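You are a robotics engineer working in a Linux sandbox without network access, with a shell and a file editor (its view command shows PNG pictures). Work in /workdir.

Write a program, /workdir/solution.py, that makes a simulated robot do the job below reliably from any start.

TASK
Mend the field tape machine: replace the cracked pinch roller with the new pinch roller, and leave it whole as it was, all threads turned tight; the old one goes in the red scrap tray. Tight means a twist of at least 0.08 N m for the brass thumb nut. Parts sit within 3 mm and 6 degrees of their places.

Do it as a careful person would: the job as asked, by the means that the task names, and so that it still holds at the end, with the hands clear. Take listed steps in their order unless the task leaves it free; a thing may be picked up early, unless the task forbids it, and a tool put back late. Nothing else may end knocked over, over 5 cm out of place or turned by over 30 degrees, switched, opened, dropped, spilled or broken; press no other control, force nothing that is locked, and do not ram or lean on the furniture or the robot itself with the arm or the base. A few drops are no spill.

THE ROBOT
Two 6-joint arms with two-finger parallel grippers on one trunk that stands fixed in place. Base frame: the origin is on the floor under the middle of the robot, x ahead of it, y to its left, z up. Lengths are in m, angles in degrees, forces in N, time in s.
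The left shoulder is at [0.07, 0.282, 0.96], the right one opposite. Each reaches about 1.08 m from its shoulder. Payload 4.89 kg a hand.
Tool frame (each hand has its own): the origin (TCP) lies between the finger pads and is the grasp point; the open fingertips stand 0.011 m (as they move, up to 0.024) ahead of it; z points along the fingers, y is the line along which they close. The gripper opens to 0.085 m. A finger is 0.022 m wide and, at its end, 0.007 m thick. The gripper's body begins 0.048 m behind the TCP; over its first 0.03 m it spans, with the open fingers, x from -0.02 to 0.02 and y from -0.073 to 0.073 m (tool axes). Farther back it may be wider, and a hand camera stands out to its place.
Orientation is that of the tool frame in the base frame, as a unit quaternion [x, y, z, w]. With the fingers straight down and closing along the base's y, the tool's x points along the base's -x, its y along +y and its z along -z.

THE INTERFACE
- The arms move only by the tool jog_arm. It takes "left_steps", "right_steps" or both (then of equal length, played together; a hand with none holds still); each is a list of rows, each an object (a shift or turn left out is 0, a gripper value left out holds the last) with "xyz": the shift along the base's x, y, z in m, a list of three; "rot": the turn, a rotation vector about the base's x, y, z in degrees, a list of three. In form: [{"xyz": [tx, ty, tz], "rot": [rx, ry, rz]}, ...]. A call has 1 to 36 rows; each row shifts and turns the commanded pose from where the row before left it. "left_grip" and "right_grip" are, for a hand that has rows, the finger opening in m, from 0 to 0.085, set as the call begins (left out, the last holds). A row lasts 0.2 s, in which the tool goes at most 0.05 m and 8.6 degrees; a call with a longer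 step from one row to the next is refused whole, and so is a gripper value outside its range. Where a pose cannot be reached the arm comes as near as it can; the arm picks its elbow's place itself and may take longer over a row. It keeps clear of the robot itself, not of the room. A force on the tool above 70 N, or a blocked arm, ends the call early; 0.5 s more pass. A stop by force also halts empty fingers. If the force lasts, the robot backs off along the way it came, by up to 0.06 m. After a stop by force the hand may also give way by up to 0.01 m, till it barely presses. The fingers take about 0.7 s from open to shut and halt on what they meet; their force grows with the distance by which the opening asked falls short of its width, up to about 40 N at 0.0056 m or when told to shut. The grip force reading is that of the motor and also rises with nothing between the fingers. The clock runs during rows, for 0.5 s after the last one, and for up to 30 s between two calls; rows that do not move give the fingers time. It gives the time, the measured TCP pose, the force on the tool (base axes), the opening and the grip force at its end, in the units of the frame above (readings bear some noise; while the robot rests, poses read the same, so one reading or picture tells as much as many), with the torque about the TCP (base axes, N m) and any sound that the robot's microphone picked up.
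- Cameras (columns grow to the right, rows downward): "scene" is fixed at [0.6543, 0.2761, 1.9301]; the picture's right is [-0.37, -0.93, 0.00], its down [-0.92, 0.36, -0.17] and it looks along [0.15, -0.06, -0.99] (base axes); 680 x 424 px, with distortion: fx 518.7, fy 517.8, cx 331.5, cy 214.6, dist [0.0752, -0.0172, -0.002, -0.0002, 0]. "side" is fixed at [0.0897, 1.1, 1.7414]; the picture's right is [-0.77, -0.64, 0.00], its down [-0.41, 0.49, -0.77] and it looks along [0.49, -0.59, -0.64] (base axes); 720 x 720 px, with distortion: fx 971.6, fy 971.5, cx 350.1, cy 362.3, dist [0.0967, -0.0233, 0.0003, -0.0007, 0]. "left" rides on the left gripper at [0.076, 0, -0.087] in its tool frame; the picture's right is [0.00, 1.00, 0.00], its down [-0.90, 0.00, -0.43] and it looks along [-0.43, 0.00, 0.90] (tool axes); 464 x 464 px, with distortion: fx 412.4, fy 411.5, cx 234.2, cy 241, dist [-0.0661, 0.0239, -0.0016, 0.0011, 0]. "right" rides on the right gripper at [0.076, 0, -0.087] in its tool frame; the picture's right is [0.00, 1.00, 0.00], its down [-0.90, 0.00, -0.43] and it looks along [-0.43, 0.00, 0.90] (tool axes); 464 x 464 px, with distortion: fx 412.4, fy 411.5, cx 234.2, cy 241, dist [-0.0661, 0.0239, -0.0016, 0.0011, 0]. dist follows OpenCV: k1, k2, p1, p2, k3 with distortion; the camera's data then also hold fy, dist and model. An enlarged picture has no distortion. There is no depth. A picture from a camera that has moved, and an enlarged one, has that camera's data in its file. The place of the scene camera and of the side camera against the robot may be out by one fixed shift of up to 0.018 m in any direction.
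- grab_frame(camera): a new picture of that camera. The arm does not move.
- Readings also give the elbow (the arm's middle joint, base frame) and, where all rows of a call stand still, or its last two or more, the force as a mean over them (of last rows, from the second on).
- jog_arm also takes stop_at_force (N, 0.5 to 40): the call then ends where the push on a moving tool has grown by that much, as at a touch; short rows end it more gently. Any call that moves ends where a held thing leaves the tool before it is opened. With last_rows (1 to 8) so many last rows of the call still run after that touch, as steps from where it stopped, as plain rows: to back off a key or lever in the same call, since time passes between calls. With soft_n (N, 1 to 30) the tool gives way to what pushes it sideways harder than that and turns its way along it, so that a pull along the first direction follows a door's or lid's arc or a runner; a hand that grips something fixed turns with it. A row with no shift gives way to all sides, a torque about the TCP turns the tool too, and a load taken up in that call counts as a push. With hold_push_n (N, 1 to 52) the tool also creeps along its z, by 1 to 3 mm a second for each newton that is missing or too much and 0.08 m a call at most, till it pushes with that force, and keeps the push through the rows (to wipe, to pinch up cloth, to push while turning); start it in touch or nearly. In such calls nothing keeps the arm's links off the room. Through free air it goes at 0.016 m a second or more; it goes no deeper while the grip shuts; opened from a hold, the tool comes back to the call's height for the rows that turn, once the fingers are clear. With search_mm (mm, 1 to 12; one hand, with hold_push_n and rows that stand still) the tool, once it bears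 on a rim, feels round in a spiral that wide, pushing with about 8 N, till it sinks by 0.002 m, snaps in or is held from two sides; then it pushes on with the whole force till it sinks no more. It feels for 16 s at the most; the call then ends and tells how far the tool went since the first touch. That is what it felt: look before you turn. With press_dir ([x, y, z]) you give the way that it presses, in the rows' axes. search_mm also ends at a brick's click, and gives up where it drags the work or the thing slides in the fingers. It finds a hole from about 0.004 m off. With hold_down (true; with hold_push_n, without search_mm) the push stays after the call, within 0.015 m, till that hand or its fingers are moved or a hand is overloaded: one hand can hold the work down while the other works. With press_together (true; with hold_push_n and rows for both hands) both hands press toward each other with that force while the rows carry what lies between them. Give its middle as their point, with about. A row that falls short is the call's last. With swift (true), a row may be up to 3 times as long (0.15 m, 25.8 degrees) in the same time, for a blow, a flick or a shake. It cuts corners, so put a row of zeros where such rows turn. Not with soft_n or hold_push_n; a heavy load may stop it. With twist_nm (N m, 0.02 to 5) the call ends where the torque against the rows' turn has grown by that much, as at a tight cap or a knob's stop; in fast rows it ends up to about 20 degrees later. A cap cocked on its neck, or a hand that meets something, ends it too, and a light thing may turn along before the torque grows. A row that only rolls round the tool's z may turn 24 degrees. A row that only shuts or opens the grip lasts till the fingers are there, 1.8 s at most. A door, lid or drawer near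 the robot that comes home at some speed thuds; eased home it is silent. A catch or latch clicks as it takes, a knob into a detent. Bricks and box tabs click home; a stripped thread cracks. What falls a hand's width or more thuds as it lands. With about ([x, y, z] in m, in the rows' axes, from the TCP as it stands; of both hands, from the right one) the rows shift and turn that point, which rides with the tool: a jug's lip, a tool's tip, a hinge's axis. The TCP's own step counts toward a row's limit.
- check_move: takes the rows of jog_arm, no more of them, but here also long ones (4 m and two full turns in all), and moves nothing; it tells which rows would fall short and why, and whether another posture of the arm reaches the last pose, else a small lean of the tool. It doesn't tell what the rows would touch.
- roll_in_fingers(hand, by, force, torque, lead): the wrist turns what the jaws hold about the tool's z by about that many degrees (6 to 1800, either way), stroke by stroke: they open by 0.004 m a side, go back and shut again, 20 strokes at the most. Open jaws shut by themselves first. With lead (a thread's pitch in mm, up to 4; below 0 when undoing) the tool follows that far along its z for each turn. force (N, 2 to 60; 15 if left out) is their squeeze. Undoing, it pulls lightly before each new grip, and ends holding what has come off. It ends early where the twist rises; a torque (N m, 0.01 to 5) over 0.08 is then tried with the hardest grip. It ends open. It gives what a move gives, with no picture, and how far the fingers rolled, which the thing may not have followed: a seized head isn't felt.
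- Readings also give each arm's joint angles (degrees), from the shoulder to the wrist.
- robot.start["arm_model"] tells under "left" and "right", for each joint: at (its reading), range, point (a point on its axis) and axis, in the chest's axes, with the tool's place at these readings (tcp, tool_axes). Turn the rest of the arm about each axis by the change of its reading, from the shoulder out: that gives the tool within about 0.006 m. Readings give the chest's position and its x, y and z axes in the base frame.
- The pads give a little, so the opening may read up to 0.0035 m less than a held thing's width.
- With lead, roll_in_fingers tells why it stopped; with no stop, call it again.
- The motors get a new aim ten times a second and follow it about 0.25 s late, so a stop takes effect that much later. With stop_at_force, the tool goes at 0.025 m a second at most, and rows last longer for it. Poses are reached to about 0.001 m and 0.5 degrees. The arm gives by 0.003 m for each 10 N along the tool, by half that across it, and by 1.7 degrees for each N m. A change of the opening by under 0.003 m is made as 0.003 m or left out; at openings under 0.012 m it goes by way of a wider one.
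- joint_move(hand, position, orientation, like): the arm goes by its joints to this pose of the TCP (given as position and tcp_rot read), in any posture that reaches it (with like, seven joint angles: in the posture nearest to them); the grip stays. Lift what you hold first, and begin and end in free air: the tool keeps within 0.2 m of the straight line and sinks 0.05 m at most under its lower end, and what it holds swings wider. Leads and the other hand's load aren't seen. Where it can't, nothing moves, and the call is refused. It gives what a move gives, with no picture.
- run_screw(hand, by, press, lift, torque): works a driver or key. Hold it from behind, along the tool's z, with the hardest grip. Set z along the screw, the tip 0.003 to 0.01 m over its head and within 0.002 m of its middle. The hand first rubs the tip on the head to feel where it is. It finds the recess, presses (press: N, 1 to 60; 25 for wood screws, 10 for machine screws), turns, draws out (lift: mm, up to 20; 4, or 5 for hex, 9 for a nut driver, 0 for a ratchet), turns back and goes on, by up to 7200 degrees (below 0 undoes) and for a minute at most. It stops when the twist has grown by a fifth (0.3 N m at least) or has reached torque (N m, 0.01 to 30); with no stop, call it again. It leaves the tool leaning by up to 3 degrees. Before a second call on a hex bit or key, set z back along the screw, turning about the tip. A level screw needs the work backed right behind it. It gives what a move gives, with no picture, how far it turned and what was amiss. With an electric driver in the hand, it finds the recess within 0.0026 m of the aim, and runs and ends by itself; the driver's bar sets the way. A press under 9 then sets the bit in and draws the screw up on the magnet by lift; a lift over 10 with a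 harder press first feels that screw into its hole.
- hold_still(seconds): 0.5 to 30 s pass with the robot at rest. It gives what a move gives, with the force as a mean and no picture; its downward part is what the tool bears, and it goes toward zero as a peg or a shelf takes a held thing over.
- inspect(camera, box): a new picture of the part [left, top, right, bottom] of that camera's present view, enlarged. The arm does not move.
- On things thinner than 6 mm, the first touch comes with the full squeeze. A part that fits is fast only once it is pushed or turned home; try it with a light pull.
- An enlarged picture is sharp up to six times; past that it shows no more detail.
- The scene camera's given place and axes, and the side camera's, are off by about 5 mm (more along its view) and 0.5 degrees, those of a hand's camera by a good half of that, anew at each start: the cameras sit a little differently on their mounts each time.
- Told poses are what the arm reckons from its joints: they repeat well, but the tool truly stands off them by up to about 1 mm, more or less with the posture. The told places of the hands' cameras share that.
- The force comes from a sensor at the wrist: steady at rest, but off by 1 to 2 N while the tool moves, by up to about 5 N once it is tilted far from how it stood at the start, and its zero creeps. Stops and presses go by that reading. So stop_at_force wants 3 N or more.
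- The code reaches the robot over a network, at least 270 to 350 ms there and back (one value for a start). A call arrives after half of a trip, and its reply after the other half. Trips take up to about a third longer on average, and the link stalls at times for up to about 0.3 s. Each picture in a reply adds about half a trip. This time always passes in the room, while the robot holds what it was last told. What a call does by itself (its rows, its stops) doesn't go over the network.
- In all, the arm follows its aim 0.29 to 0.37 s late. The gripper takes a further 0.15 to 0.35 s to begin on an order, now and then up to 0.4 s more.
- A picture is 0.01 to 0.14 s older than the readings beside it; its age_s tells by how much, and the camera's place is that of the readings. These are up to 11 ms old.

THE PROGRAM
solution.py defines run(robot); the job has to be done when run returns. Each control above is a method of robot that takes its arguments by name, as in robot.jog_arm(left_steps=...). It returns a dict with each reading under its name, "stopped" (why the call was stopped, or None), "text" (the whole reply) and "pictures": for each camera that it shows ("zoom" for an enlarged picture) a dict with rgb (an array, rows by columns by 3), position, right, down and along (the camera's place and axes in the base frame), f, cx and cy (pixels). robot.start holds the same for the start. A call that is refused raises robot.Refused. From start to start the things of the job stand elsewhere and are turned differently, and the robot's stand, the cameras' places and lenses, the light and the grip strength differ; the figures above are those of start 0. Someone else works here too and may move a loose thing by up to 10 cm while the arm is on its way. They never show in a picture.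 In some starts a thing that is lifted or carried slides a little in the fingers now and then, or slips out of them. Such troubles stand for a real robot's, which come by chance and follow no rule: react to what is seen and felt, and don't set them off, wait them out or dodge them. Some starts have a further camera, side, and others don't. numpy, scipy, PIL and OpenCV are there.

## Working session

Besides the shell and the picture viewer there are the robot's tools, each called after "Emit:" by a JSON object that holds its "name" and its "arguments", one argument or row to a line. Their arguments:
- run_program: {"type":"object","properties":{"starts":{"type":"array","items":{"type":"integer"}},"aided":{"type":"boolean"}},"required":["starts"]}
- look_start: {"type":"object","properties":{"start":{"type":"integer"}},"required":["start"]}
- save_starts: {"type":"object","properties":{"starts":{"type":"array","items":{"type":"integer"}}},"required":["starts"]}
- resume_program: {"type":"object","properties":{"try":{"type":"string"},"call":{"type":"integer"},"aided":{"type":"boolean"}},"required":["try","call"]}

Start 0 reads:
t: 0.0
left_position: [0.5776, 0.324, 1.1257]
left_tcp_rot: [0.0, 1.0, 0.0, 0.0]
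left_contact_force: [-0.1, 0.0, -0.1]
left_moment: [0.0, -0.01, 0.0]
left_opening: 0.0851
left_gripper_force: 0.1
left_joint angles: [-4.2, 2.3, 0.0, 90.2, 92.5, 90.0, -4.2]
left_elbow: [0.078, 0.4139, 1.385]
right_position: [0.542, -0.1428, 1.0952]
right_tcp_rot: [0.0, 1.0, 0.001, 0.001]
right_contact_force: [-0.2, 0.1, -0.1]
right_moment: [-0.02, -0.02, 0.0]
right_opening: 0.0851
right_gripper_force: 0.0
right_joint angles: [15.9, 6.7, 0.0, 89.9, 96.7, 89.9, 16.0]
right_elbow: [0.1057, -0.3998, 1.3822]
chest position: [-0.0001, -0.0001, 0.9602]
chest axes: [[1.0, 0.0, 0.0], [0.0, 1.0, 0.0], [0.0, 0.0, 1.0]]
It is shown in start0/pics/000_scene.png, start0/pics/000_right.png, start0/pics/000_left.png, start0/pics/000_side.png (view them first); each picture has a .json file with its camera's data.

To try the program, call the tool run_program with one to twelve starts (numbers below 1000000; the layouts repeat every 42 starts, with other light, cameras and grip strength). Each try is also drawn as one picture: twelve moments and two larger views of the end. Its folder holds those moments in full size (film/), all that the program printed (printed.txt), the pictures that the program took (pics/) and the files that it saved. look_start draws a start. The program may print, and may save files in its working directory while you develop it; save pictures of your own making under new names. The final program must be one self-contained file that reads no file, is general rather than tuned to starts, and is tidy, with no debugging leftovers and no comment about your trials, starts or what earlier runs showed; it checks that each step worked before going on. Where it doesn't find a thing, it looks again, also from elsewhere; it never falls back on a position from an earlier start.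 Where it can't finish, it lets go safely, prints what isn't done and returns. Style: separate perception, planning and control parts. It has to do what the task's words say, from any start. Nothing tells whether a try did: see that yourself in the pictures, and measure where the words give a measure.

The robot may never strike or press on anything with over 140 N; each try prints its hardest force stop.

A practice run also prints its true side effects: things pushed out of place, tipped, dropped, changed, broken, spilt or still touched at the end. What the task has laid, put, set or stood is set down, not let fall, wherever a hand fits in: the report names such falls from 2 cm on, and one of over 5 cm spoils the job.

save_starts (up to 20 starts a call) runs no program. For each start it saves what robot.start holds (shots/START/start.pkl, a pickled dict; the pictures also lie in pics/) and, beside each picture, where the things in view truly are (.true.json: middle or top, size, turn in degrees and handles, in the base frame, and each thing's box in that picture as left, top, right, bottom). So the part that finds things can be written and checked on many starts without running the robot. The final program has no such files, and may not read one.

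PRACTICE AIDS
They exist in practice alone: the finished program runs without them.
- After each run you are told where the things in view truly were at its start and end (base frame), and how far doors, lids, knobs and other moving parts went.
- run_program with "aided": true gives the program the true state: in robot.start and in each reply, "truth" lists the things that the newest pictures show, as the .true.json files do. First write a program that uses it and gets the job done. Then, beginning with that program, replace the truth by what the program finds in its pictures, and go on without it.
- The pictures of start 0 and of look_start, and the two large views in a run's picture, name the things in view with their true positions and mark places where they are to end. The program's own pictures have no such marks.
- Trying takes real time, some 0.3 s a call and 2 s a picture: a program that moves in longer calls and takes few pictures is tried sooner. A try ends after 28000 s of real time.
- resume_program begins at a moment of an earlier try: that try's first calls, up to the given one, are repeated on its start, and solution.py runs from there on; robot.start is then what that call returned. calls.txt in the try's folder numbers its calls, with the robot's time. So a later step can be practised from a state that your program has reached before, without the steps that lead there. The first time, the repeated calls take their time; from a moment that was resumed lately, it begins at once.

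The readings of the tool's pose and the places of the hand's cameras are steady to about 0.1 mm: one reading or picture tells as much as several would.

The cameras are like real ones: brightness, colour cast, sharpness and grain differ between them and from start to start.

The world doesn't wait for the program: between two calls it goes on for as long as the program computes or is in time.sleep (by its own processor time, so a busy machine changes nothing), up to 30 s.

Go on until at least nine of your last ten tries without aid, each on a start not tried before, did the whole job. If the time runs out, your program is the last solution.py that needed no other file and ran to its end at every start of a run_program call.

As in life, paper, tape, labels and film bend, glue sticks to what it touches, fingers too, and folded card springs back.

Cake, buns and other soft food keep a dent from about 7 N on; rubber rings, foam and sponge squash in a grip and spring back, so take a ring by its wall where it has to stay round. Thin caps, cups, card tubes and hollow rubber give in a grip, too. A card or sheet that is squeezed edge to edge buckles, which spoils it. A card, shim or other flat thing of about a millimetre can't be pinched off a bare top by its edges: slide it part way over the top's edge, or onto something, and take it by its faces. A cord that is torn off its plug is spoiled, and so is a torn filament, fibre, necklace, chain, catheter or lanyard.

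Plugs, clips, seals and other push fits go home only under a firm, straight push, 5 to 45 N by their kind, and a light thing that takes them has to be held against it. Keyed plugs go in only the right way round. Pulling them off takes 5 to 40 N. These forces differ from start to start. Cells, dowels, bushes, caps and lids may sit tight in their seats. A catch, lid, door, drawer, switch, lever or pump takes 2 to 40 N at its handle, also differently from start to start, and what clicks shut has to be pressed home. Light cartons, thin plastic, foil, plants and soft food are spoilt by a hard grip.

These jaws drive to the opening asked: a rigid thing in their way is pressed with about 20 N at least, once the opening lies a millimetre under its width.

```bash
cd /workdir; ls -laR . | head -50; for f in start0/pics/*.json; do echo $f; cat $f; echo; done
```

```text
.:
total 16
drwxr-xr-x  4 agent agent 4096 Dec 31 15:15 .
drwxr-xr-x 22 root  root  4096 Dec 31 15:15 ..
drwxr-xr-x  2 agent agent 4096 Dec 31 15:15 pics
drwxr-xr-x  3 agent agent 4096 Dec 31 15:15 start0

./pics:
total 8
drwxr-xr-x 2 agent agent 4096 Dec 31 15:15 .
drwxr-xr-x 4 agent agent 4096 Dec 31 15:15 ..

./start0:
total 12
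drwxr-xr-x 3 agent agent 4096 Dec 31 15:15 .
drwxr-xr-x 4 agent agent 4096 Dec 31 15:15 ..
drwxr-xr-x 2 agent agent 4096 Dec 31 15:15 pics

./start0/pics:
total 1816
drwxr-xr-x 2 agent agent   4096 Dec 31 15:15 .
drwxr-xr-x 3 agent agent   4096 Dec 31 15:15 ..
-rw-r--r-- 1 agent agent    272 Jan  1  1970 000_left.json
-rw-r--r-- 1 agent agent 265979 Jan  1  1970 000_left.png
-rw-r--r-- 1 agent agent    274 Jan  1  1970 000_right.json
-rw-r--r-- 1 agent agent 299351 Jan  1  1970 000_right.png
-rw-r--r-- 1 agent agent    278 Jan  1  1970 000_scene.json
-rw-r--r-- 1 agent agent 495646 Jan  1  1970 000_scene.png
-rw-r--r-- 1 agent agent    274 Jan  1  1970 000_side.json
-rw-r--r-- 1 agent agent 763926 Jan  1  1970 000_side.png
start0/pics/000_left.json
{"position": [0.4995, 0.3231, 1.2117], "right": [0.0004, 1.0, 0.0], "down": [0.9023, -0.0003, 0.4312], "along": [0.4312, -0.0001, -0.9023], "f": 412.4, "cx": 234.2, "cy": 241.0, "fy": 411.5, "dist": [-0.0661, 0.0239, -0.0016, 0.0011, 0], "model": "radial", "age_s": 0.023}
start0/pics/000_right.json
{"position": [0.4649, -0.1431, 1.182], "right": [0.0005, 1.0, 0.0018], "down": [0.9018, -0.0012, 0.4322], "along": [0.4322, 0.0014, -0.9018], "f": 412.4, "cx": 234.2, "cy": 241.0, "fy": 411.5, "dist": [-0.0661, 0.0239, -0.0016, 0.0011, 0], "model": "radial", "age_s": 0.041}
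start0/pics/000_scene.json
{"position": [0.6543, 0.2761, 1.9301], "right": [-0.3679, -0.9299, 0.0], "down": [-0.9171, 0.3628, -0.1654], "along": [0.1538, -0.0609, -0.9862], "f": 518.7, "cx": 331.5, "cy": 214.6, "fy": 517.8, "dist": [0.0752, -0.0172, -0.002, -0.0002, 0], "model": "radial", "age_s": 0.114}
start0/pics/000_side.json
{"position": [0.0897, 1.1, 1.7414], "right": [-0.7663, -0.6425, 0.0], "down": [-0.4107, 0.4898, -0.769], "along": [0.4941, -0.5893, -0.6392], "f": 971.6, "cx": 350.1, "cy": 362.3, "fy": 971.5, "dist": [0.0967, -0.0233, 0.0003, -0.0007, 0], "model": "radial", "age_s": 0.123}
```

View /workdir/start0/pics/000_scene.png

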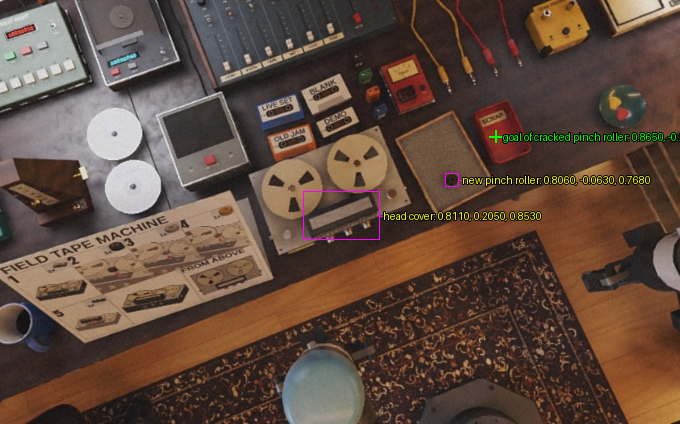

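View /workdir/start0/pics/000_side.png

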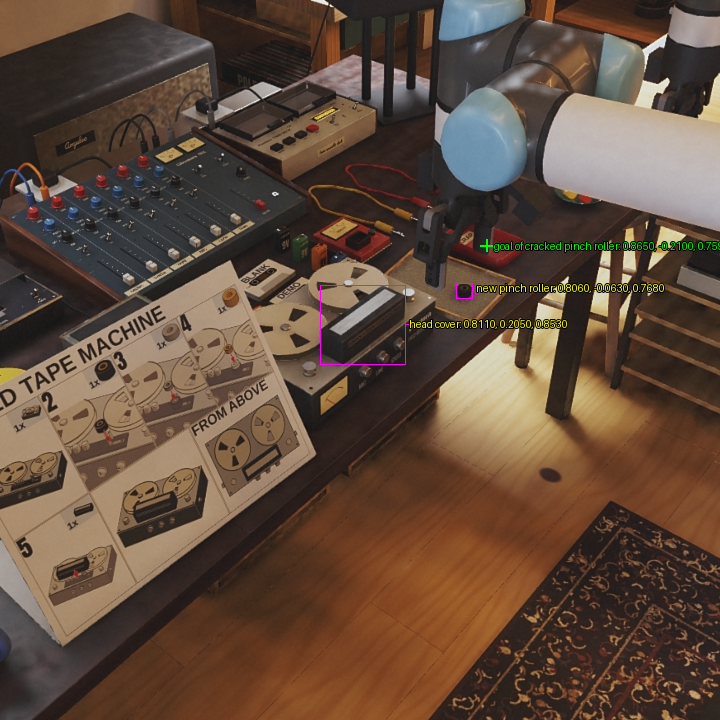

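View /workdir/start0/pics/000_left.png

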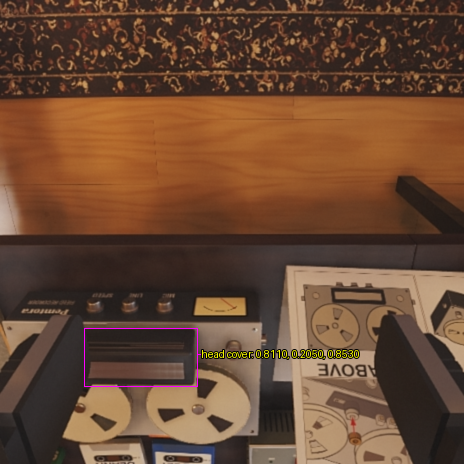

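View /workdir/start0/pics/000_right.png

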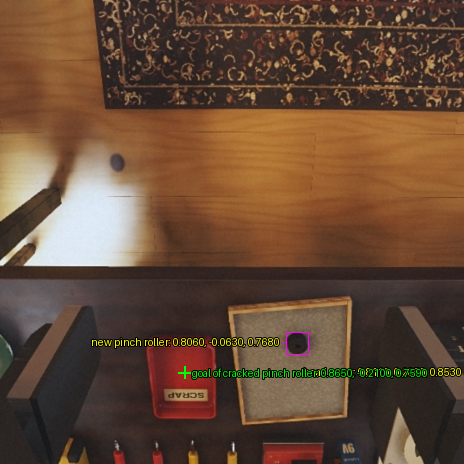

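Emit:
{"name": "save_starts", "arguments": {
  "starts": [0,1,2,3,4,5,6,7,8,9,10,11,12,13,14,15,16,17,18,19]
}}

```text
shots/0: start.pkl, pics/000_scene.true.json, pics/000_right.true.json, pics/000_left.true.json, pics/000_side.true.json
shots/1: start.pkl, pics/000_scene.true.json, pics/000_right.true.json, pics/000_left.true.json, pics/000_side.true.json
shots/2: start.pkl, pics/000_scene.true.json, pics/000_right.true.json, pics/000_left.true.json, pics/000_side.true.json
shots/3: start.pkl, pics/000_scene.true.json, pics/000_right.true.json, pics/000_left.true.json, pics/000_side.true.json
shots/4: start.pkl, pics/000_scene.true.json, pics/000_right.true.json, pics/000_left.true.json, pics/000_side.true.json
shots/5: start.pkl, pics/000_scene.true.json, pics/000_right.true.json, pics/000_left.true.json, pics/000_side.true.json
shots/6: start.pkl, pics/000_scene.true.json, pics/000_right.true.json, pics/000_left.true.json, pics/000_side.true.json
shots/7: start.pkl, pics/000_scene.true.json, pics/000_right.true.json, pics/000_left.true.json, pics/000_side.true.json
shots/8: start.pkl, pics/000_scene.true.json, pics/000_right.true.json, pics/000_left.true.json, pics/000_side.true.json
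shots/9: start.pkl, pics/000_scene.true.json, pics/000_right.true.json, pics/000_left.true.json, pics/000_side.true.json
shots/10: start.pkl, pics/000_scene.true.json, pics/000_right.true.json, pics/000_left.true.json, pics/000_side.true.json
shots/11: start.pkl, pics/000_scene.true.json, pics/000_right.true.json, pics/000_left.true.json, pics/000_side.true.json
shots/12: start.pkl, pics/000_scene.true.json, pics/000_right.true.json, pics/000_left.true.json, pics/000_side.true.json
shots/13: start.pkl, pics/000_scene.true.json, pics/000_right.true.json, pics/000_left.true.json, pics/000_side.true.json
shots/14: start.pkl, pics/000_scene.true.json, pics/000_right.true.json, pics/000_left.true.json, pics/000_side.true.json
shots/15: start.pkl, pics/000_scene.true.json, pics/000_right.true.json, pics/000_left.true.json, pics/000_side.true.json
shots/16: start.pkl, pics/000_scene.true.json, pics/000_right.true.json, pics/000_left.true.json, pics/000_side.true.json
shots/17: start.pkl, pics/000_scene.true.json, pics/000_right.true.json, pics/000_left.true.json, pics/000_side.true.json
shots/18: start.pkl, pics/000_scene.true.json, pics/000_right.true.json, pics/000_left.true.json, pics/000_side.true.json
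shots/19: start.pkl, pics/000_scene.true.json, pics/000_right.true.json, pics/000_left.true.json, pics/000_side.true.json
```

```bash
cd /workdir; ls -R shots | head -40; nproc; free -g; python3 -c "import cv2, numpy, scipy; print(cv2.__version__, numpy.__version__, scipy.__version__)"; pip list 2>/dev/null
```

```text
shots:
0
1
10
11
12
13
14
15
16
17
18
19
2
3
4
5
6
7
8
9

shots/0:
pics
start.pkl

shots/0/pics:
000_left.json
000_left.png
000_left.true.json
000_right.json
000_right.png
000_right.true.json
000_scene.json
000_scene.png
000_scene.true.json
000_side.json
000_side.png
000_side.true.json

2
               total        used        free      shared  buff/cache   available
Mem:               3           0           3           0           0           3
Swap:              0           0           0
4.12.0 2.3.5 1.16.1
```

Emit:
{"name": "save_starts", "arguments": {
  "starts": [20,21,22,23,24,25,26,27,28,29,30,31,32,33,34,35,36,37,38,39]
}}

```text
shots/20: start.pkl, pics/000_scene.true.json, pics/000_right.true.json, pics/000_left.true.json, pics/000_side.true.json
shots/21: start.pkl, pics/000_scene.true.json, pics/000_right.true.json, pics/000_left.true.json, pics/000_side.true.json
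shots/22: start.pkl, pics/000_scene.true.json, pics/000_right.true.json, pics/000_left.true.json, pics/000_side.true.json
shots/23: start.pkl, pics/000_scene.true.json, pics/000_right.true.json, pics/000_left.true.json, pics/000_side.true.json
shots/24: start.pkl, pics/000_scene.true.json, pics/000_right.true.json, pics/000_left.true.json, pics/000_side.true.json
shots/25: start.pkl, pics/000_scene.true.json, pics/000_right.true.json, pics/000_left.true.json, pics/000_side.true.json
shots/26: start.pkl, pics/000_scene.true.json, pics/000_right.true.json, pics/000_left.true.json, pics/000_side.true.json
shots/27: start.pkl, pics/000_scene.true.json, pics/000_right.true.json, pics/000_left.true.json, pics/000_side.true.json
shots/28: start.pkl, pics/000_scene.true.json, pics/000_right.true.json, pics/000_left.true.json, pics/000_side.true.json
shots/29: start.pkl, pics/000_scene.true.json, pics/000_right.true.json, pics/000_left.true.json, pics/000_side.true.json
shots/30: start.pkl, pics/000_scene.true.json, pics/000_right.true.json, pics/000_left.true.json, pics/000_side.true.json
shots/31: start.pkl, pics/000_scene.true.json, pics/000_right.true.json, pics/000_left.true.json, pics/000_side.true.json
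shots/32: start.pkl, pics/000_scene.true.json, pics/000_right.true.json, pics/000_left.true.json, pics/000_side.true.json
shots/33: start.pkl, pics/000_scene.true.json, pics/000_right.true.json, pics/000_left.true.json, pics/000_side.true.json
shots/34: start.pkl, pics/000_scene.true.json, pics/000_right.true.json, pics/000_left.true.json, pics/000_side.true.json
shots/35: start.pkl, pics/000_scene.true.json, pics/000_right.true.json, pics/000_left.true.json, pics/000_side.true.json
shots/36: start.pkl, pics/000_scene.true.json, pics/000_right.true.json, pics/000_left.true.json, pics/000_side.true.json
shots/37: start.pkl, pics/000_scene.true.json, pics/000_right.true.json, pics/000_left.true.json, pics/000_side.true.json
shots/38: start.pkl, pics/000_scene.true.json, pics/000_right.true.json, pics/000_left.true.json, pics/000_side.true.json
shots/39: start.pkl, pics/000_scene.true.json, pics/000_right.true.json, pics/000_left.true.json, pics/000_side.true.json
```

Emit:
{"name": "save_starts", "arguments": {
  "starts": [40,41,42,43]
}}

```text
shots/40: start.pkl, pics/000_scene.true.json, pics/000_right.true.json, pics/000_left.true.json, pics/000_side.true.json
shots/41: start.pkl, pics/000_scene.true.json, pics/000_right.true.json, pics/000_left.true.json, pics/000_side.true.json
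shots/42: start.pkl, pics/000_scene.true.json, pics/000_right.true.json, pics/000_left.true.json, pics/000_side.true.json
shots/43: start.pkl, pics/000_scene.true.json, pics/000_right.true.json, pics/000_left.true.json, pics/000_side.true.json
```

```bash
cd /workdir; cat shots/0/pics/000_scene.true.json; echo; cat shots/0/pics/000_left.true.json; echo; python3 -c "
import pickle
s=pickle.load(open('shots/0/start.pkl','rb'))
for k,v in s.items():
    if k=='pictures':
        for c,p in v.items(): print(c,{a:(b.shape if hasattr(b,'shape') else b) for a,b in p.items()})
    else: print(k,':',v)
"
```

```text
{"time_s": 0.0, "things": [{"name": "new pinch roller", "centre": [0.806, -0.063, 0.768], "size": [0.025, 0.024, 0.014], "yaw": -49.0, "tilt": 0, "foot_top_z": [0.761, 0.775], "box": [445, 173, 458, 186]}, {"name": "head cover", "centre": [0.811, 0.205, 0.853], "size": [0.15, 0.047, 0.045], "yaw": -90.0, "tilt": 0, "foot_top_z": [0.83, 0.875], "box": [303, 191, 379, 239]}, {"name": "red scrap tray", "top": [0.865, -0.21, 0.759], "size": [0.074, 0.12], "yaw": -90.0}]}
{"time_s": 0.0, "things": [{"name": "new pinch roller", "centre": [0.806, -0.063, 0.768], "size": [0.025, 0.024, 0.014], "yaw": -49.0, "tilt": 0, "foot_top_z": [0.761, 0.775]}, {"name": "head cover", "centre": [0.811, 0.205, 0.853], "size": [0.15, 0.047, 0.045], "yaw": -90.0, "tilt": 0, "foot_top_z": [0.83, 0.875], "box": [84, 328, 197, 386]}, {"name": "red scrap tray", "top": [0.865, -0.21, 0.759], "size": [0.074, 0.12], "yaw": -90.0}]}
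stopped : None
text : t: 0.0
left_position: [0.5776, 0.324, 1.1257]
left_tcp_rot: [0.0, 1.0, 0.0, 0.0]
left_contact_force: [-0.1, 0.0, -0.1]
left_moment: [0.0, -0.01, 0.0]
left_opening: 0.0851
left_gripper_force: 0.1
left_joint angles: [-4.2, 2.3, 0.0, 90.2, 92.5, 90.0, -4.2]
left_elbow: [0.078, 0.4139, 1.385]
right_position: [0.542, -0.1428, 1.0952]
right_tcp_rot: [0.0, 1.0, 0.001, 0.001]
right_contact_force: [-0.2, 0.1, -0.1]
right_moment: [-0.02, -0.02, 0.0]
right_opening: 0.0851
right_gripper_force: 0.0
right_joint angles: [15.9, 6.7, 0.0, 89.9, 96.7, 89.9, 16.0]
right_elbow: [0.1057, -0.3998, 1.3822]
chest position: [-0.0001, -0.0001, 0.9602]
chest axes: [[1.0, 0.0, 0.0], [0.0, 1.0, 0.0], [0.0, 0.0, 1.0]]
t : 0.0
left_position : [0.5776, 0.324, 1.1257]
left_tcp_rot : [0.0, 1.0, 0.0, 0.0]
left_contact_force : [-0.1, 0.0, -0.1]
left_moment : [0.0, -0.01, 0.0]
left_opening : 0.0851
left_gripper_force : 0.1
left_joint angles : [-4.2, 2.3, 0.0, 90.2, 92.5, 90.0, -4.2]
left_elbow : [0.078, 0.4139, 1.385]
right_position : [0.542, -0.1428, 1.0952]
right_tcp_rot : [0.0, 1.0, 0.001, 0.001]
right_contact_force : [-0.2, 0.1, -0.1]
right_moment : [-0.02, -0.02, 0.0]
right_opening : 0.0851
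right_gripper_force : 0.0
right_joint angles : [15.9, 6.7, 0.0, 89.9, 96.7, 89.9, 16.0]
right_elbow : [0.1057, -0.3998, 1.3822]
chest position : [-0.0001, -0.0001, 0.9602]
chest axes : [[1.0, 0.0, 0.0], [0.0, 1.0, 0.0], [0.0, 0.0, 1.0]]
scene {'position': (3,), 'right': (3,), 'down': (3,), 'along': (3,), 'f': 518.7, 'cx': 331.5, 'cy': 214.6, 'fy': 517.8, 'dist': (5,), 'model': 'radial', 'age_s': 0.114, 'rgb': (424, 680, 3)}
right {'position': (3,), 'right': (3,), 'down': (3,), 'along': (3,), 'f': 412.4, 'cx': 234.2, 'cy': 241.0, 'fy': 411.5, 'dist': (5,), 'model': 'radial', 'age_s': 0.041, 'rgb': (464, 464, 3)}
left {'position': (3,), 'right': (3,), 'down': (3,), 'along': (3,), 'f': 412.4, 'cx': 234.2, 'cy': 241.0, 'fy': 411.5, 'dist': (5,), 'model': 'radial', 'age_s': 0.023, 'rgb': (464, 464, 3)}
side {'position': (3,), 'right': (3,), 'down': (3,), 'along': (3,), 'f': 971.6, 'cx': 350.1, 'cy': 362.3, 'fy': 971.5, 'dist': (5,), 'model': 'radial', 'age_s': 0.123, 'rgb': (720, 720, 3)}
arm_model : {'left': {'at': [-4.25, 2.32, 0.01, 90.18, 92.5, 89.99, -4.24], 'range': [[-170.0, 170.0], [-95.0, 112.0], [0.0, 0.0], [2.0, 164.0], [-66.0, 273.0], [-170.0, 170.0], [-175.0, 175.0]], 'point': [[0.06, 0.42, 0.0], [0.0702, 0.2824, 0.0], [0.0702, 0.2824, 0.0], [0.0776, 0.4143, 0.4247], [0.4682, 0.4433, 0.4076], [0.4776, 0.3166, 0.4076], [0.5773, 0.324, 0.3076]], 'axis': [[0.0, 0.0, -1.0], [-0.074, 0.9973, 0.0], [0.0, 0.0, 0.0], [-0.074, 0.9973, 0.0], [0.074, -0.9973, 0.0], [0.9973, 0.074, 0.0002], [-0.0002, 0.0001, 1.0]], 'slides': [False, False, False, False, False, False, False], 'tcp': [0.5774, 0.324, 0.1656], 'tool_axes': [[-1.0, -0.0001, -0.0002], [-0.0001, 1.0, -0.0001], [0.0002, -0.0001, -1.0]]}, 'right': {'at': [15.93, 6.74, 0.0, 89.89, 96.71, 89.94, 15.96], 'range': [[-170.0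, 170.0], [-95.0, 112.0], [0.0, 0.0], [2.0, 164.0], [-66.0, 273.0], [-170.0, 170.0], [-175.0, 175.0]], 'point': [[0.06, -0.42, 0.0], [0.0221, -0.2873, 0.0], [0.0221, -0.2873, 0.0], [0.106, -0.3996, 0.4221], [0.4804, -0.2927, 0.3769], [0.4456, -0.1706, 0.3769], [0.5418, -0.143, 0.277]], 'axis': [[0.0, 0.0, 1.0], [-0.2745, 0.9616, 0.0], [0.0, 0.0, 0.0], [-0.2745, 0.9616, 0.0], [0.2745, -0.9616, 0.0], [-0.9616, -0.2745, -0.0015], [0.0011, 0.0014, -1.0]], 'slides': [False, False, False, False, False, False, False], 'tcp': [0.542, -0.1428, 0.135], 'tool_axes': [[-1.0, 0.0004, -0.0011], [0.0004, 1.0, 0.0014], [0.0011, 0.0014, -1.0]]}}
```

```bash
cd /workdir; python3 -c "
import pickle, json, numpy as np
for i in range(44):
    s=pickle.load(open(f'shots/{i}/start.pkl','rb'))
    t=json.load(open(f'shots/{i}/pics/000_scene.true.json'))
    o=[]
    for th in t['things']:
        o.append(f\"{th['name'][:9]} {th.get('centre',th.get('top'))} {th['yaw']} {th['size']}\")
    print(i, list(s['pictures']), '|'.join(o))
    print('    ', s['left_position'], s['right_position'], s['chest position'], np.round(s['pictures']['scene']['position'],2), s['pictures']['scene']['rgb'].shape, s['pictures']['left']['rgb'].shape, s['pictures']['left']['f'])
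"
python3 -c "
from PIL import Image
for k in range(4):
    W=Image.new('RGB',(680*3,424*4))
    for j in range(12):
        i=k*12+j
        if i>43: break
        W.paste(Image.open(f'/workdir/shots/{i}/pics/000_scene.png').resize((680,424)),(680*(j%3),424*(j//3)))
    W.save(f'/workdir/pics/m_scene{k}.png')
"
```

```text
0 ['scene', 'right', 'left', 'side'] new pinch [0.806, -0.063, 0.768] -49.0 [0.025, 0.024, 0.014]|head cove [0.811, 0.205, 0.853] -90.0 [0.15, 0.047, 0.045]|red scrap [0.865, -0.21, 0.759] -90.0 [0.074, 0.12]
     [0.5776, 0.324, 1.1257] [0.542, -0.1428, 1.0952] [-0.0001, -0.0001, 0.9602] [0.65 0.28 1.93] (424, 680, 3) (464, 464, 3) 412.4
1 ['scene', 'right', 'left', 'side'] new pinch [0.763, -0.11, 0.768] -128.0 [0.025, 0.024, 0.014]|head cove [0.761, 0.205, 0.853] -90.0 [0.15, 0.047, 0.045]|red scrap [0.815, -0.21, 0.759] -90.0 [0.074, 0.12]|red scrap [0.815, -0.21, 0.767] -90.0 [0.085, 0.13, 0.024]|spare rol [0.803, -0.062, 0.761] -89.0 [0.15, 0.2, 0.012]|tape mach [0.817, 0.602, 0.888] -91.0 [0.42, 0.193, 0.265]|field tap [0.819, 0.205, 0.811] -90.0 [0.316, 0.197, 0.113]
     [0.6174, 0.3642, 1.159] [0.5255, -0.1952, 1.0528] [0.0, -0.0, 0.9599] [0.93 0.25 1.9 ] (424, 680, 3) (464, 464, 3) 412.4
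2 ['scene', 'right', 'left', 'side'] new pinch [0.938, -0.069, 0.768] -70.0 [0.025, 0.024, 0.014]|head cove [0.861, 0.255, 0.853] -90.0 [0.15, 0.047, 0.045]|red scrap [0.915, -0.16, 0.759] -90.0 [0.074, 0.12]|field tap [0.919, 0.255, 0.811] -90.0 [0.316, 0.197, 0.113]|tape mach [0.903, 0.65, 0.888] -88.0 [0.42, 0.193, 0.265]
     [0.6694, 0.3651, 1.0607] [0.5395, -0.152, 1.1559] [0.0001, 0.0, 0.96] [0.61 0.22 1.92] (424, 680, 3) (464, 464, 3) 412.4
3 ['scene', 'right', 'left', 'side'] new pinch [0.857, -0.046, 0.768] 155.0 [0.025, 0.024, 0.014]|head cove [0.811, 0.255, 0.853] -90.0 [0.15, 0.047, 0.045]|red scrap [0.865, -0.16, 0.759] -90.0 [0.074, 0.12]
     [0.4876, 0.2771, 1.1347] [0.5443, -0.1333, 1.0942] [-0.0001, -0.0001, 0.9601] [1.   0.41 1.89] (424, 680, 3) (464, 464, 3) 412.4
4 ['scene', 'right', 'left', 'side'] new pinch [0.829, -0.088, 0.768] -145.0 [0.025, 0.024, 0.014]|head cove [0.711, 0.205, 0.853] -90.0 [0.15, 0.047, 0.045]|red scrap [0.765, -0.21, 0.759] -90.0 [0.074, 0.12]|tape mach [0.75, 0.606, 0.888] -93.0 [0.42, 0.193, 0.265]|field tap [0.769, 0.205, 0.811] -90.0 [0.316, 0.197, 0.113]|spare rol [0.76, -0.059, 0.761] -91.0 [0.15, 0.2, 0.012]|red scrap [0.765, -0.21, 0.767] -90.0 [0.085, 0.13, 0.024]
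     [0.5512, 0.3711, 1.0935] [0.5464, -0.1232, 1.1156] [-0.0001, 0.0, 0.9599] [1.09 0.46 1.88] (424, 680, 3) (464, 464, 3) 412.4
5 ['scene', 'right', 'left', 'side'] new pinch [0.835, -0.07, 0.768] -140.0 [0.025, 0.024, 0.014]|head cove [0.811, 0.155, 0.853] -90.0 [0.15, 0.047, 0.045]|red scrap [0.865, -0.26, 0.759] -90.0 [0.074, 0.12]|tape mach [0.862, 0.546, 0.888] -90.0 [0.42, 0.193, 0.265]|field tap [0.869, 0.155, 0.811] -90.0 [0.316, 0.197, 0.113]
     [0.6452, 0.3303, 1.0942] [0.5382, -0.1568, 1.1556] [-0.0, 0.0, 0.96] [0.62 0.06 1.92] (424, 680, 3) (464, 464, 3) 412.4
6 ['scene', 'right', 'left', 'side'] new pinch [0.788, -0.116, 0.768] 5.0 [0.025, 0.024, 0.014]|head cove [0.761, 0.205, 0.853] -90.0 [0.15, 0.047, 0.045]|red scrap [0.815, -0.21, 0.759] -90.0 [0.074, 0.12]|tape mach [0.788, 0.611, 0.888] -89.0 [0.42, 0.193, 0.265]|field tap [0.819, 0.205, 0.811] -90.0 [0.316, 0.197, 0.113]
     [0.5781, 0.374, 1.0977] [0.5457, -0.1286, 1.1472] [-0.0001, -0.0001, 0.9598] [0.91 0.09 1.9 ] (424, 680, 3) (464, 464, 3) 412.4
7 ['scene', 'right', 'left', 'side'] new pinch [0.741, -0.049, 0.768] -117.0 [0.025, 0.024, 0.014]|head cove [0.761, 0.205, 0.853] -90.0 [0.15, 0.047, 0.045]|red scrap [0.815, -0.21, 0.759] -90.0 [0.074, 0.12]|field tap [0.819, 0.205, 0.811] -90.0 [0.316, 0.197, 0.113]|tape mach [0.807, 0.598, 0.888] -86.0 [0.42, 0.193, 0.265]|red scrap [0.815, -0.21, 0.767] -90.0 [0.085, 0.13, 0.024]
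     [0.5642, 0.3383, 1.067] [0.5318, -0.1773, 1.0947] [0.0, 0.0001, 0.96] [0.9  0.26 1.9 ] (424, 680, 3) (464, 464, 3) 412.4
8 ['scene', 'right', 'left', 'side'] new pinch [0.844, -0.003, 0.768] 72.0 [0.025, 0.024, 0.014]|head cove [0.811, 0.205, 0.853] -90.0 [0.15, 0.047, 0.045]|red scrap [0.865, -0.21, 0.759] -90.0 [0.074, 0.12]|tape mach [0.853, 0.599, 0.888] -90.0 [0.42, 0.193, 0.265]|field tap [0.869, 0.205, 0.811] -90.0 [0.316, 0.197, 0.113]
     [0.6308, 0.4124, 1.0954] [0.5301, -0.1811, 1.1454] [-0.0001, 0.0, 0.96] [0.97 0.19 1.9 ] (424, 680, 3) (464, 464, 3) 412.4
9 ['scene', 'right', 'left', 'side'] new pinch [0.757, 0.073, 0.768] 156.0 [0.025, 0.024, 0.014]|head cove [0.761, 0.305, 0.853] -90.0 [0.15, 0.047, 0.045]|red scrap [0.815, -0.11, 0.759] -90.0 [0.074, 0.12]|field tap [0.819, 0.305, 0.811] -90.0 [0.316, 0.197, 0.113]|red scrap [0.815, -0.11, 0.767] -90.0 [0.085, 0.13, 0.024]|spare rol [0.82, 0.045, 0.761] -91.0 [0.15, 0.2, 0.012]|tape mach [0.813, 0.7, 0.888] -87.0 [0.42, 0.193, 0.265]
     [0.6503, 0.3979, 1.1217] [0.557, -0.0615, 1.0735] [-0.0, -0.0001, 0.96] [0.93 0.06 1.85] (424, 680, 3) (464, 464, 3) 412.4
10 ['scene', 'right', 'left', 'side'] new pinch [0.946, 0.024, 0.768] 137.0 [0.025, 0.024, 0.014]|head cove [0.811, 0.305, 0.853] -90.0 [0.15, 0.047, 0.045]|red scrap [0.865, -0.11, 0.759] -90.0 [0.074, 0.12]
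     [0.4713, 0.3016, 1.1258] [0.5504, -0.1049, 1.1009] [0.0001, 0.0001, 0.96] [0.84 0.26 1.93] (424, 680, 3) (464, 464, 3) 412.4
11 ['scene', 'right', 'left', 'side'] new pinch [0.878, 0.021, 0.768] 43.0 [0.025, 0.024, 0.014]|head cove [0.761, 0.255, 0.853] -90.0 [0.15, 0.047, 0.045]|red scrap [0.815, -0.16, 0.759] -90.0 [0.074, 0.12]|field tap [0.819, 0.255, 0.811] -90.0 [0.316, 0.197, 0.113]|red scrap [0.815, -0.16, 0.767] -90.0 [0.085, 0.13, 0.024]
     [0.5578, 0.284, 1.0826] [0.5342, -0.1682, 1.0899] [0.0, -0.0, 0.96] [0.96 0.22 1.95] (424, 680, 3) (464, 464, 3) 412.4
12 ['scene', 'right', 'left', 'side'] new pinch [0.944, 0.047, 0.768] -17.0 [0.025, 0.024, 0.014]|head cove [0.861, 0.255, 0.853] -90.0 [0.15, 0.047, 0.045]|red scrap [0.915, -0.16, 0.759] -90.0 [0.074, 0.12]|field tap [0.919, 0.255, 0.811] -90.0 [0.316, 0.197, 0.113]
     [0.6247, 0.308, 1.1225] [0.5428, -0.1388, 1.0855] [0.0, -0.0001, 0.96] [0.65 0.22 1.93] (424, 680, 3) (464, 464, 3) 412.4
13 ['scene', 'right', 'left', 'side'] new pinch [0.927, -0.108, 0.768] -140.0 [0.025, 0.024, 0.014]|head cove [0.861, 0.155, 0.853] -90.0 [0.15, 0.047, 0.045]|red scrap [0.915, -0.26, 0.759] -90.0 [0.074, 0.12]
     [0.5067, 0.2399, 1.0851] [0.5235, -0.1988, 1.087] [-0.0001, 0.0002, 0.9602] [0.23 0.34 2.19] (424, 680, 3) (464, 464, 3) 412.4
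14 ['scene', 'right', 'left', 'side'] new pinch [0.981, 0.038, 0.768] -48.0 [0.025, 0.024, 0.014]|head cove [0.861, 0.305, 0.853] -90.0 [0.15, 0.047, 0.045]|red scrap [0.915, -0.11, 0.759] -90.0 [0.074, 0.12]
     [0.52, 0.3012, 1.1268] [0.5397, -0.1508, 1.0799] [0.0, -0.0001, 0.9601] [1.12 0.38 1.97] (424, 680, 3) (464, 464, 3) 412.4
15 ['scene', 'right', 'left', 'side'] new pinch [0.77, -0.033, 0.768] -61.0 [0.025, 0.024, 0.014]|head cove [0.761, 0.255, 0.853] -90.0 [0.15, 0.047, 0.045]|red scrap [0.815, -0.16, 0.759] -90.0 [0.074, 0.12]|tape mach [0.797, 0.64, 0.888] -91.0 [0.42, 0.193, 0.265]|red scrap [0.815, -0.16, 0.767] -90.0 [0.085, 0.13, 0.024]|plectrum [0.754, -0.429, 0.76] -142.0 [0.027, 0.03, 0.002]|spare rol [0.792, -0.02, 0.761] -92.0 [0.15, 0.2, 0.012]|pick dish [0.77, -0.43, 0.765] 0.0 [0.1, 0.098, 0.02]|plectrum [0.785, -0.425, 0.76] -142.0 [0.027, 0.03, 0.002]|field tap [0.819, 0.255, 0.811] -90.0 [0.316, 0.197, 0.113]
     [0.6199, 0.476, 1.1076] [0.6285, -0.2145, 1.0749] [0.0002, -0.0001, 0.96] [1.06 0.15 1.84] (424, 680, 3) (464, 464, 3) 412.4Traceback (most recent call last):
  File "<string>", line 8, in <module>
    o.append(f"{th['name'][:9]} {th.get('centre',th.get('top'))} {th['yaw']} {th['size']}")
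                                                                  ~~^^^^^^^
KeyError: 'yaw'
```

```bash
cd /workdir; python3 -c "
import pickle, json, numpy as np
for i in range(44):
    s=pickle.load(open(f'shots/{i}/start.pkl','rb'))
    t=json.load(open(f'shots/{i}/pics/000_scene.true.json'))
    o=[]
    for th in t['things']:
        if th['name'] in ('new pinch roller','head cover','red scrap tray') and 'centre' in th and th['name']=='red scrap tray': continue
        if th['name'] in ('new pinch roller','head cover','red scrap tray','spare roller tray'):
            o.append(f\"{th['name'][:5]} {th.get('centre',th.get('top'))} {th.get('yaw')}\")
    print(i, 'side' in s['pictures'], '|'.join(o), np.round(s['pictures']['scene']['position'],2))
names={}
for i in range(44):
    for th in json.load(open(f'shots/{i}/pics/000_scene.true.json'))['things']: names[th['name']]=th
for n in names.values(): print(n)
"

```

```text
0 True new p [0.806, -0.063, 0.768] -49.0|head  [0.811, 0.205, 0.853] -90.0|red s [0.865, -0.21, 0.759] -90.0 [0.65 0.28 1.93]
1 True new p [0.763, -0.11, 0.768] -128.0|head  [0.761, 0.205, 0.853] -90.0|red s [0.815, -0.21, 0.759] -90.0|spare [0.803, -0.062, 0.761] -89.0 [0.93 0.25 1.9 ]
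2 True new p [0.938, -0.069, 0.768] -70.0|head  [0.861, 0.255, 0.853] -90.0|red s [0.915, -0.16, 0.759] -90.0 [0.61 0.22 1.92]
3 True new p [0.857, -0.046, 0.768] 155.0|head  [0.811, 0.255, 0.853] -90.0|red s [0.865, -0.16, 0.759] -90.0 [1.   0.41 1.89]
4 True new p [0.829, -0.088, 0.768] -145.0|head  [0.711, 0.205, 0.853] -90.0|red s [0.765, -0.21, 0.759] -90.0|spare [0.76, -0.059, 0.761] -91.0 [1.09 0.46 1.88]
5 True new p [0.835, -0.07, 0.768] -140.0|head  [0.811, 0.155, 0.853] -90.0|red s [0.865, -0.26, 0.759] -90.0 [0.62 0.06 1.92]
6 True new p [0.788, -0.116, 0.768] 5.0|head  [0.761, 0.205, 0.853] -90.0|red s [0.815, -0.21, 0.759] -90.0 [0.91 0.09 1.9 ]
7 True new p [0.741, -0.049, 0.768] -117.0|head  [0.761, 0.205, 0.853] -90.0|red s [0.815, -0.21, 0.759] -90.0 [0.9  0.26 1.9 ]
8 True new p [0.844, -0.003, 0.768] 72.0|head  [0.811, 0.205, 0.853] -90.0|red s [0.865, -0.21, 0.759] -90.0 [0.97 0.19 1.9 ]
9 True new p [0.757, 0.073, 0.768] 156.0|head  [0.761, 0.305, 0.853] -90.0|red s [0.815, -0.11, 0.759] -90.0|spare [0.82, 0.045, 0.761] -91.0 [0.93 0.06 1.85]
10 True new p [0.946, 0.024, 0.768] 137.0|head  [0.811, 0.305, 0.853] -90.0|red s [0.865, -0.11, 0.759] -90.0 [0.84 0.26 1.93]
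11 True new p [0.878, 0.021, 0.768] 43.0|head  [0.761, 0.255, 0.853] -90.0|red s [0.815, -0.16, 0.759] -90.0 [0.96 0.22 1.95]
12 True new p [0.944, 0.047, 0.768] -17.0|head  [0.861, 0.255, 0.853] -90.0|red s [0.915, -0.16, 0.759] -90.0 [0.65 0.22 1.93]
13 True new p [0.927, -0.108, 0.768] -140.0|head  [0.861, 0.155, 0.853] -90.0|red s [0.915, -0.26, 0.759] -90.0 [0.23 0.34 2.19]
14 True new p [0.981, 0.038, 0.768] -48.0|head  [0.861, 0.305, 0.853] -90.0|red s [0.915, -0.11, 0.759] -90.0 [1.12 0.38 1.97]
15 True new p [0.77, -0.033, 0.768] -61.0|head  [0.761, 0.255, 0.853] -90.0|red s [0.815, -0.16, 0.759] -90.0|spare [0.792, -0.02, 0.761] -92.0 [1.06 0.15 1.84]
16 True new p [0.791, -0.08, 0.768] -46.0|head  [0.761, 0.205, 0.853] -90.0|red s [0.815, -0.21, 0.759] -90.0 [0.79 0.11 1.92]
17 True new p [0.885, 0.014, 0.768] -25.0|head  [0.761, 0.255, 0.853] -90.0|red s [0.815, -0.16, 0.759] -90.0 [1.06 0.01 1.87]
18 True new p [0.801, -0.01, 0.768] -170.0|head  [0.811, 0.255, 0.853] -90.0|red s [0.865, -0.16, 0.759] -90.0 [0.92 0.22 1.91]
19 True new p [0.992, 0.017, 0.768] -37.0|head  [0.861, 0.305, 0.853] -90.0|red s [0.915, -0.11, 0.759] -90.0 [1.   0.17 1.93]
20 True new p [0.771, -0.027, 0.768] -163.0|head  [0.711, 0.205, 0.853] -90.0|red s [0.765, -0.21, 0.759] -90.0|spare [0.766, -0.059, 0.761] -94.0 [0.86 0.48 1.87]
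21 True new p [0.873, -0.218, 0.768] 42.0|head  [0.861, 0.105, 0.853] -90.0|red s [0.915, -0.31, 0.759] -90.0 [1.02 0.38 1.88]
22 True new p [0.949, -0.162, 0.768] -68.0|head  [0.861, 0.155, 0.853] -90.0|red s [0.915, -0.26, 0.759] -90.0 [0.81 0.05 1.94]
23 True new p [0.808, -0.154, 0.768] 16.0|head  [0.811, 0.155, 0.853] -90.0|red s [0.865, -0.26, 0.759] -90.0 [0.98 0.21 1.9 ]
24 True new p [0.879, -0.072, 0.768] -26.0|head  [0.761, 0.155, 0.853] -90.0|red s [0.815, -0.26, 0.759] -90.0 [0.93 0.2  1.9 ]
25 True new p [0.79, 0.199, 0.762] -6.0|head  [0.861, 0.205, 0.853] -90.0|red s [0.915, -0.21, 0.759] -90.0 [1.05 0.04 1.87]
26 True new p [0.873, -0.019, 0.768] 79.0|head  [0.811, 0.305, 0.853] -90.0|red s [0.865, -0.11, 0.759] -90.0|spare [0.857, 0.027, 0.761] -89.0 [1.04 0.2  1.87]
27 True new p [0.829, -0.156, 0.768] 111.0|head  [0.711, 0.155, 0.853] -90.0|red s [0.765, -0.26, 0.759] -90.0 [0.97 0.09 1.88]
28 True new p [0.787, -0.02, 0.768] 101.0|head  [0.811, 0.205, 0.853] -90.0|red s [0.865, -0.21, 0.759] -90.0 [ 0.58 -0.07  1.87]
29 True new p [0.933, -0.073, 0.768] 88.0|head  [0.811, 0.155, 0.853] -90.0|red s [0.865, -0.26, 0.759] -90.0|spare [0.868, -0.11, 0.761] -91.0 [1.04 0.33 1.88]
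30 True new p [0.936, -0.016, 0.768] -50.0|head  [0.811, 0.205, 0.853] -90.0|red s [0.865, -0.21, 0.759] -90.0 [0.62 0.14 1.91]
31 True new p [0.807, -0.075, 0.768] -46.0|head  [0.761, 0.155, 0.853] -90.0|red s [0.815, -0.26, 0.759] -90.0 [ 0.56 -0.03  1.89]
32 True new p [0.887, -0.053, 0.768] 132.0|head  [0.761, 0.255, 0.853] -90.0|red s [0.815, -0.16, 0.759] -90.0|spare [0.807, -0.013, 0.761] -94.0 [0.92 0.21 1.9 ]
33 True new p [0.916, -0.048, 0.768] 43.0|head  [0.811, 0.205, 0.853] -90.0|red s [0.865, -0.21, 0.759] -90.0 [0.9  0.14 1.92]
34 True new p [0.971, -0.021, 0.768] 68.0|head  [0.861, 0.255, 0.853] -90.0|red s [0.915, -0.16, 0.759] -90.0 [1.57 1.19 1.71]
35 True new p [0.982, 0.019, 0.768] -17.0|head  [0.861, 0.255, 0.853] -90.0|red s [0.915, -0.16, 0.759] -90.0 [0.3  0.28 2.2 ]
36 True new p [0.889, -0.205, 0.768] 33.0|head  [0.761, 0.105, 0.853] -90.0|red s [0.815, -0.31, 0.759] -90.0|spare [0.808, -0.171, 0.761] -92.0 [0.75 0.07 1.93]
37 True new p [0.804, -0.008, 0.768] 106.0|head  [0.761, 0.305, 0.853] -90.0|red s [0.815, -0.11, 0.759] -90.0 [0.52 0.19 1.91]
38 True new p [0.792, 0.097, 0.768] -102.0|head  [0.761, 0.305, 0.853] -90.0|red s [0.815, -0.11, 0.759] -90.0 [1.04 0.41 1.86]
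39 True new p [0.87, -0.014, 0.768] -166.0|head  [0.811, 0.205, 0.853] -90.0|red s [0.865, -0.21, 0.759] -90.0 [ 0.67 -0.09  1.87]
40 True new p [0.861, -0.12, 0.768] 79.0|head  [0.811, 0.155, 0.853] -90.0|red s [0.865, -0.26, 0.759] -90.0 [1.14 0.05 1.88]
41 True new p [0.829, -0.057, 0.768] 78.0|head  [0.811, 0.255, 0.853] -90.0|red s [0.865, -0.16, 0.759] -90.0 [0.51 0.12 1.89]
42 True new p [0.806, -0.063, 0.768] -49.0|head  [0.811, 0.205, 0.853] -90.0|red s [0.865, -0.21, 0.759] -90.0 [0.51 0.2  1.92]
43 True new p [0.763, -0.11, 0.768] -128.0|head  [0.761, 0.205, 0.853] -90.0|red s [0.815, -0.21, 0.759] -90.0|spare [0.803, -0.062, 0.761] -89.0 [0.52 0.15 1.91]
{'name': 'new pinch roller', 'centre': [0.763, -0.11, 0.768], 'size': [0.025, 0.024, 0.014], 'yaw': -128.0, 'tilt': 0, 'foot_top_z': [0.761, 0.775], 'box': [451, 208, 462, 219]}
{'name': 'head cover', 'centre': [0.761, 0.205, 0.853], 'size': [0.15, 0.047, 0.045], 'yaw': -90.0, 'tilt': 0, 'foot_top_z': [0.83, 0.875], 'box': [296, 169, 364, 203]}
{'name': 'red scrap tray', 'centre': [0.815, -0.21, 0.767], 'size': [0.085, 0.13, 0.024], 'yaw': -90.0, 'tilt': 0, 'foot_top_z': [0.755, 0.779], 'box': [479, 171, 522, 228]}
{'name': 'spare roller tray', 'centre': [0.803, -0.062, 0.761], 'size': [0.15, 0.2, 0.012], 'yaw': -89.0, 'tilt': 0, 'foot_top_z': [0.755, 0.767], 'box': [403, 152, 474, 240]}
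{'name': 'tape machine leaflet', 'centre': [0.842, 0.549, 0.888], 'size': [0.42, 0.193, 0.265], 'yaw': -93.0, 'tilt': 0, 'foot_top_z': [0.755, 1.02], 'box': [366, 99, 571, 211]}
{'name': 'field tape machine', 'centre': [0.869, 0.255, 0.811], 'size': [0.316, 0.197, 0.113], 'yaw': -90.0, 'tilt': 0, 'foot_top_z': [0.755, 0.868], 'box': [259, 106, 412, 230]}
{'name': 'plectrum', 'centre': [0.785, -0.575, 0.76], 'size': [0.027, 0.03, 0.002], 'yaw': -142.0, 'tilt': 0, 'foot_top_z': [0.759, 0.76], 'box': [85, 236, 96, 246]}
{'name': 'pick dish', 'centre': [0.77, -0.58, 0.765], 'size': [0.1, 0.098, 0.02], 'yaw': 0.0, 'tilt': 0, 'foot_top_z': [0.755, 0.775], 'box': [67, 215, 107, 254]}
{'name': 'tape eraser erase button', 'centre': [1.028, 0.42, 0.83], 'handles': [[1.028, 0.42, 0.833]], 'moves': 'slides', 'axis': [0.0, 0.0, -1.0], 'now': -0.0, 'shut_open': [0.0, 0.004], 'box': [348, 119, 356, 127]}
{'name': 'cassette', 'centre': [0.92, 0.24, 0.761], 'size': [0.1, 0.064, 0.012], 'yaw': -94.0, 'tilt': 0, 'foot_top_z': [0.755, 0.767], 'box': [238, 283, 279, 327]}
{'name': 'tape eraser', 'centre': [0.98, 0.42, 0.791], 'size': [0.15, 0.17, 0.073], 'yaw': -90.0, 'tilt': 0, 'foot_top_z': [0.755, 0.828], 'box': [232, 325, 328, 428]}
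```

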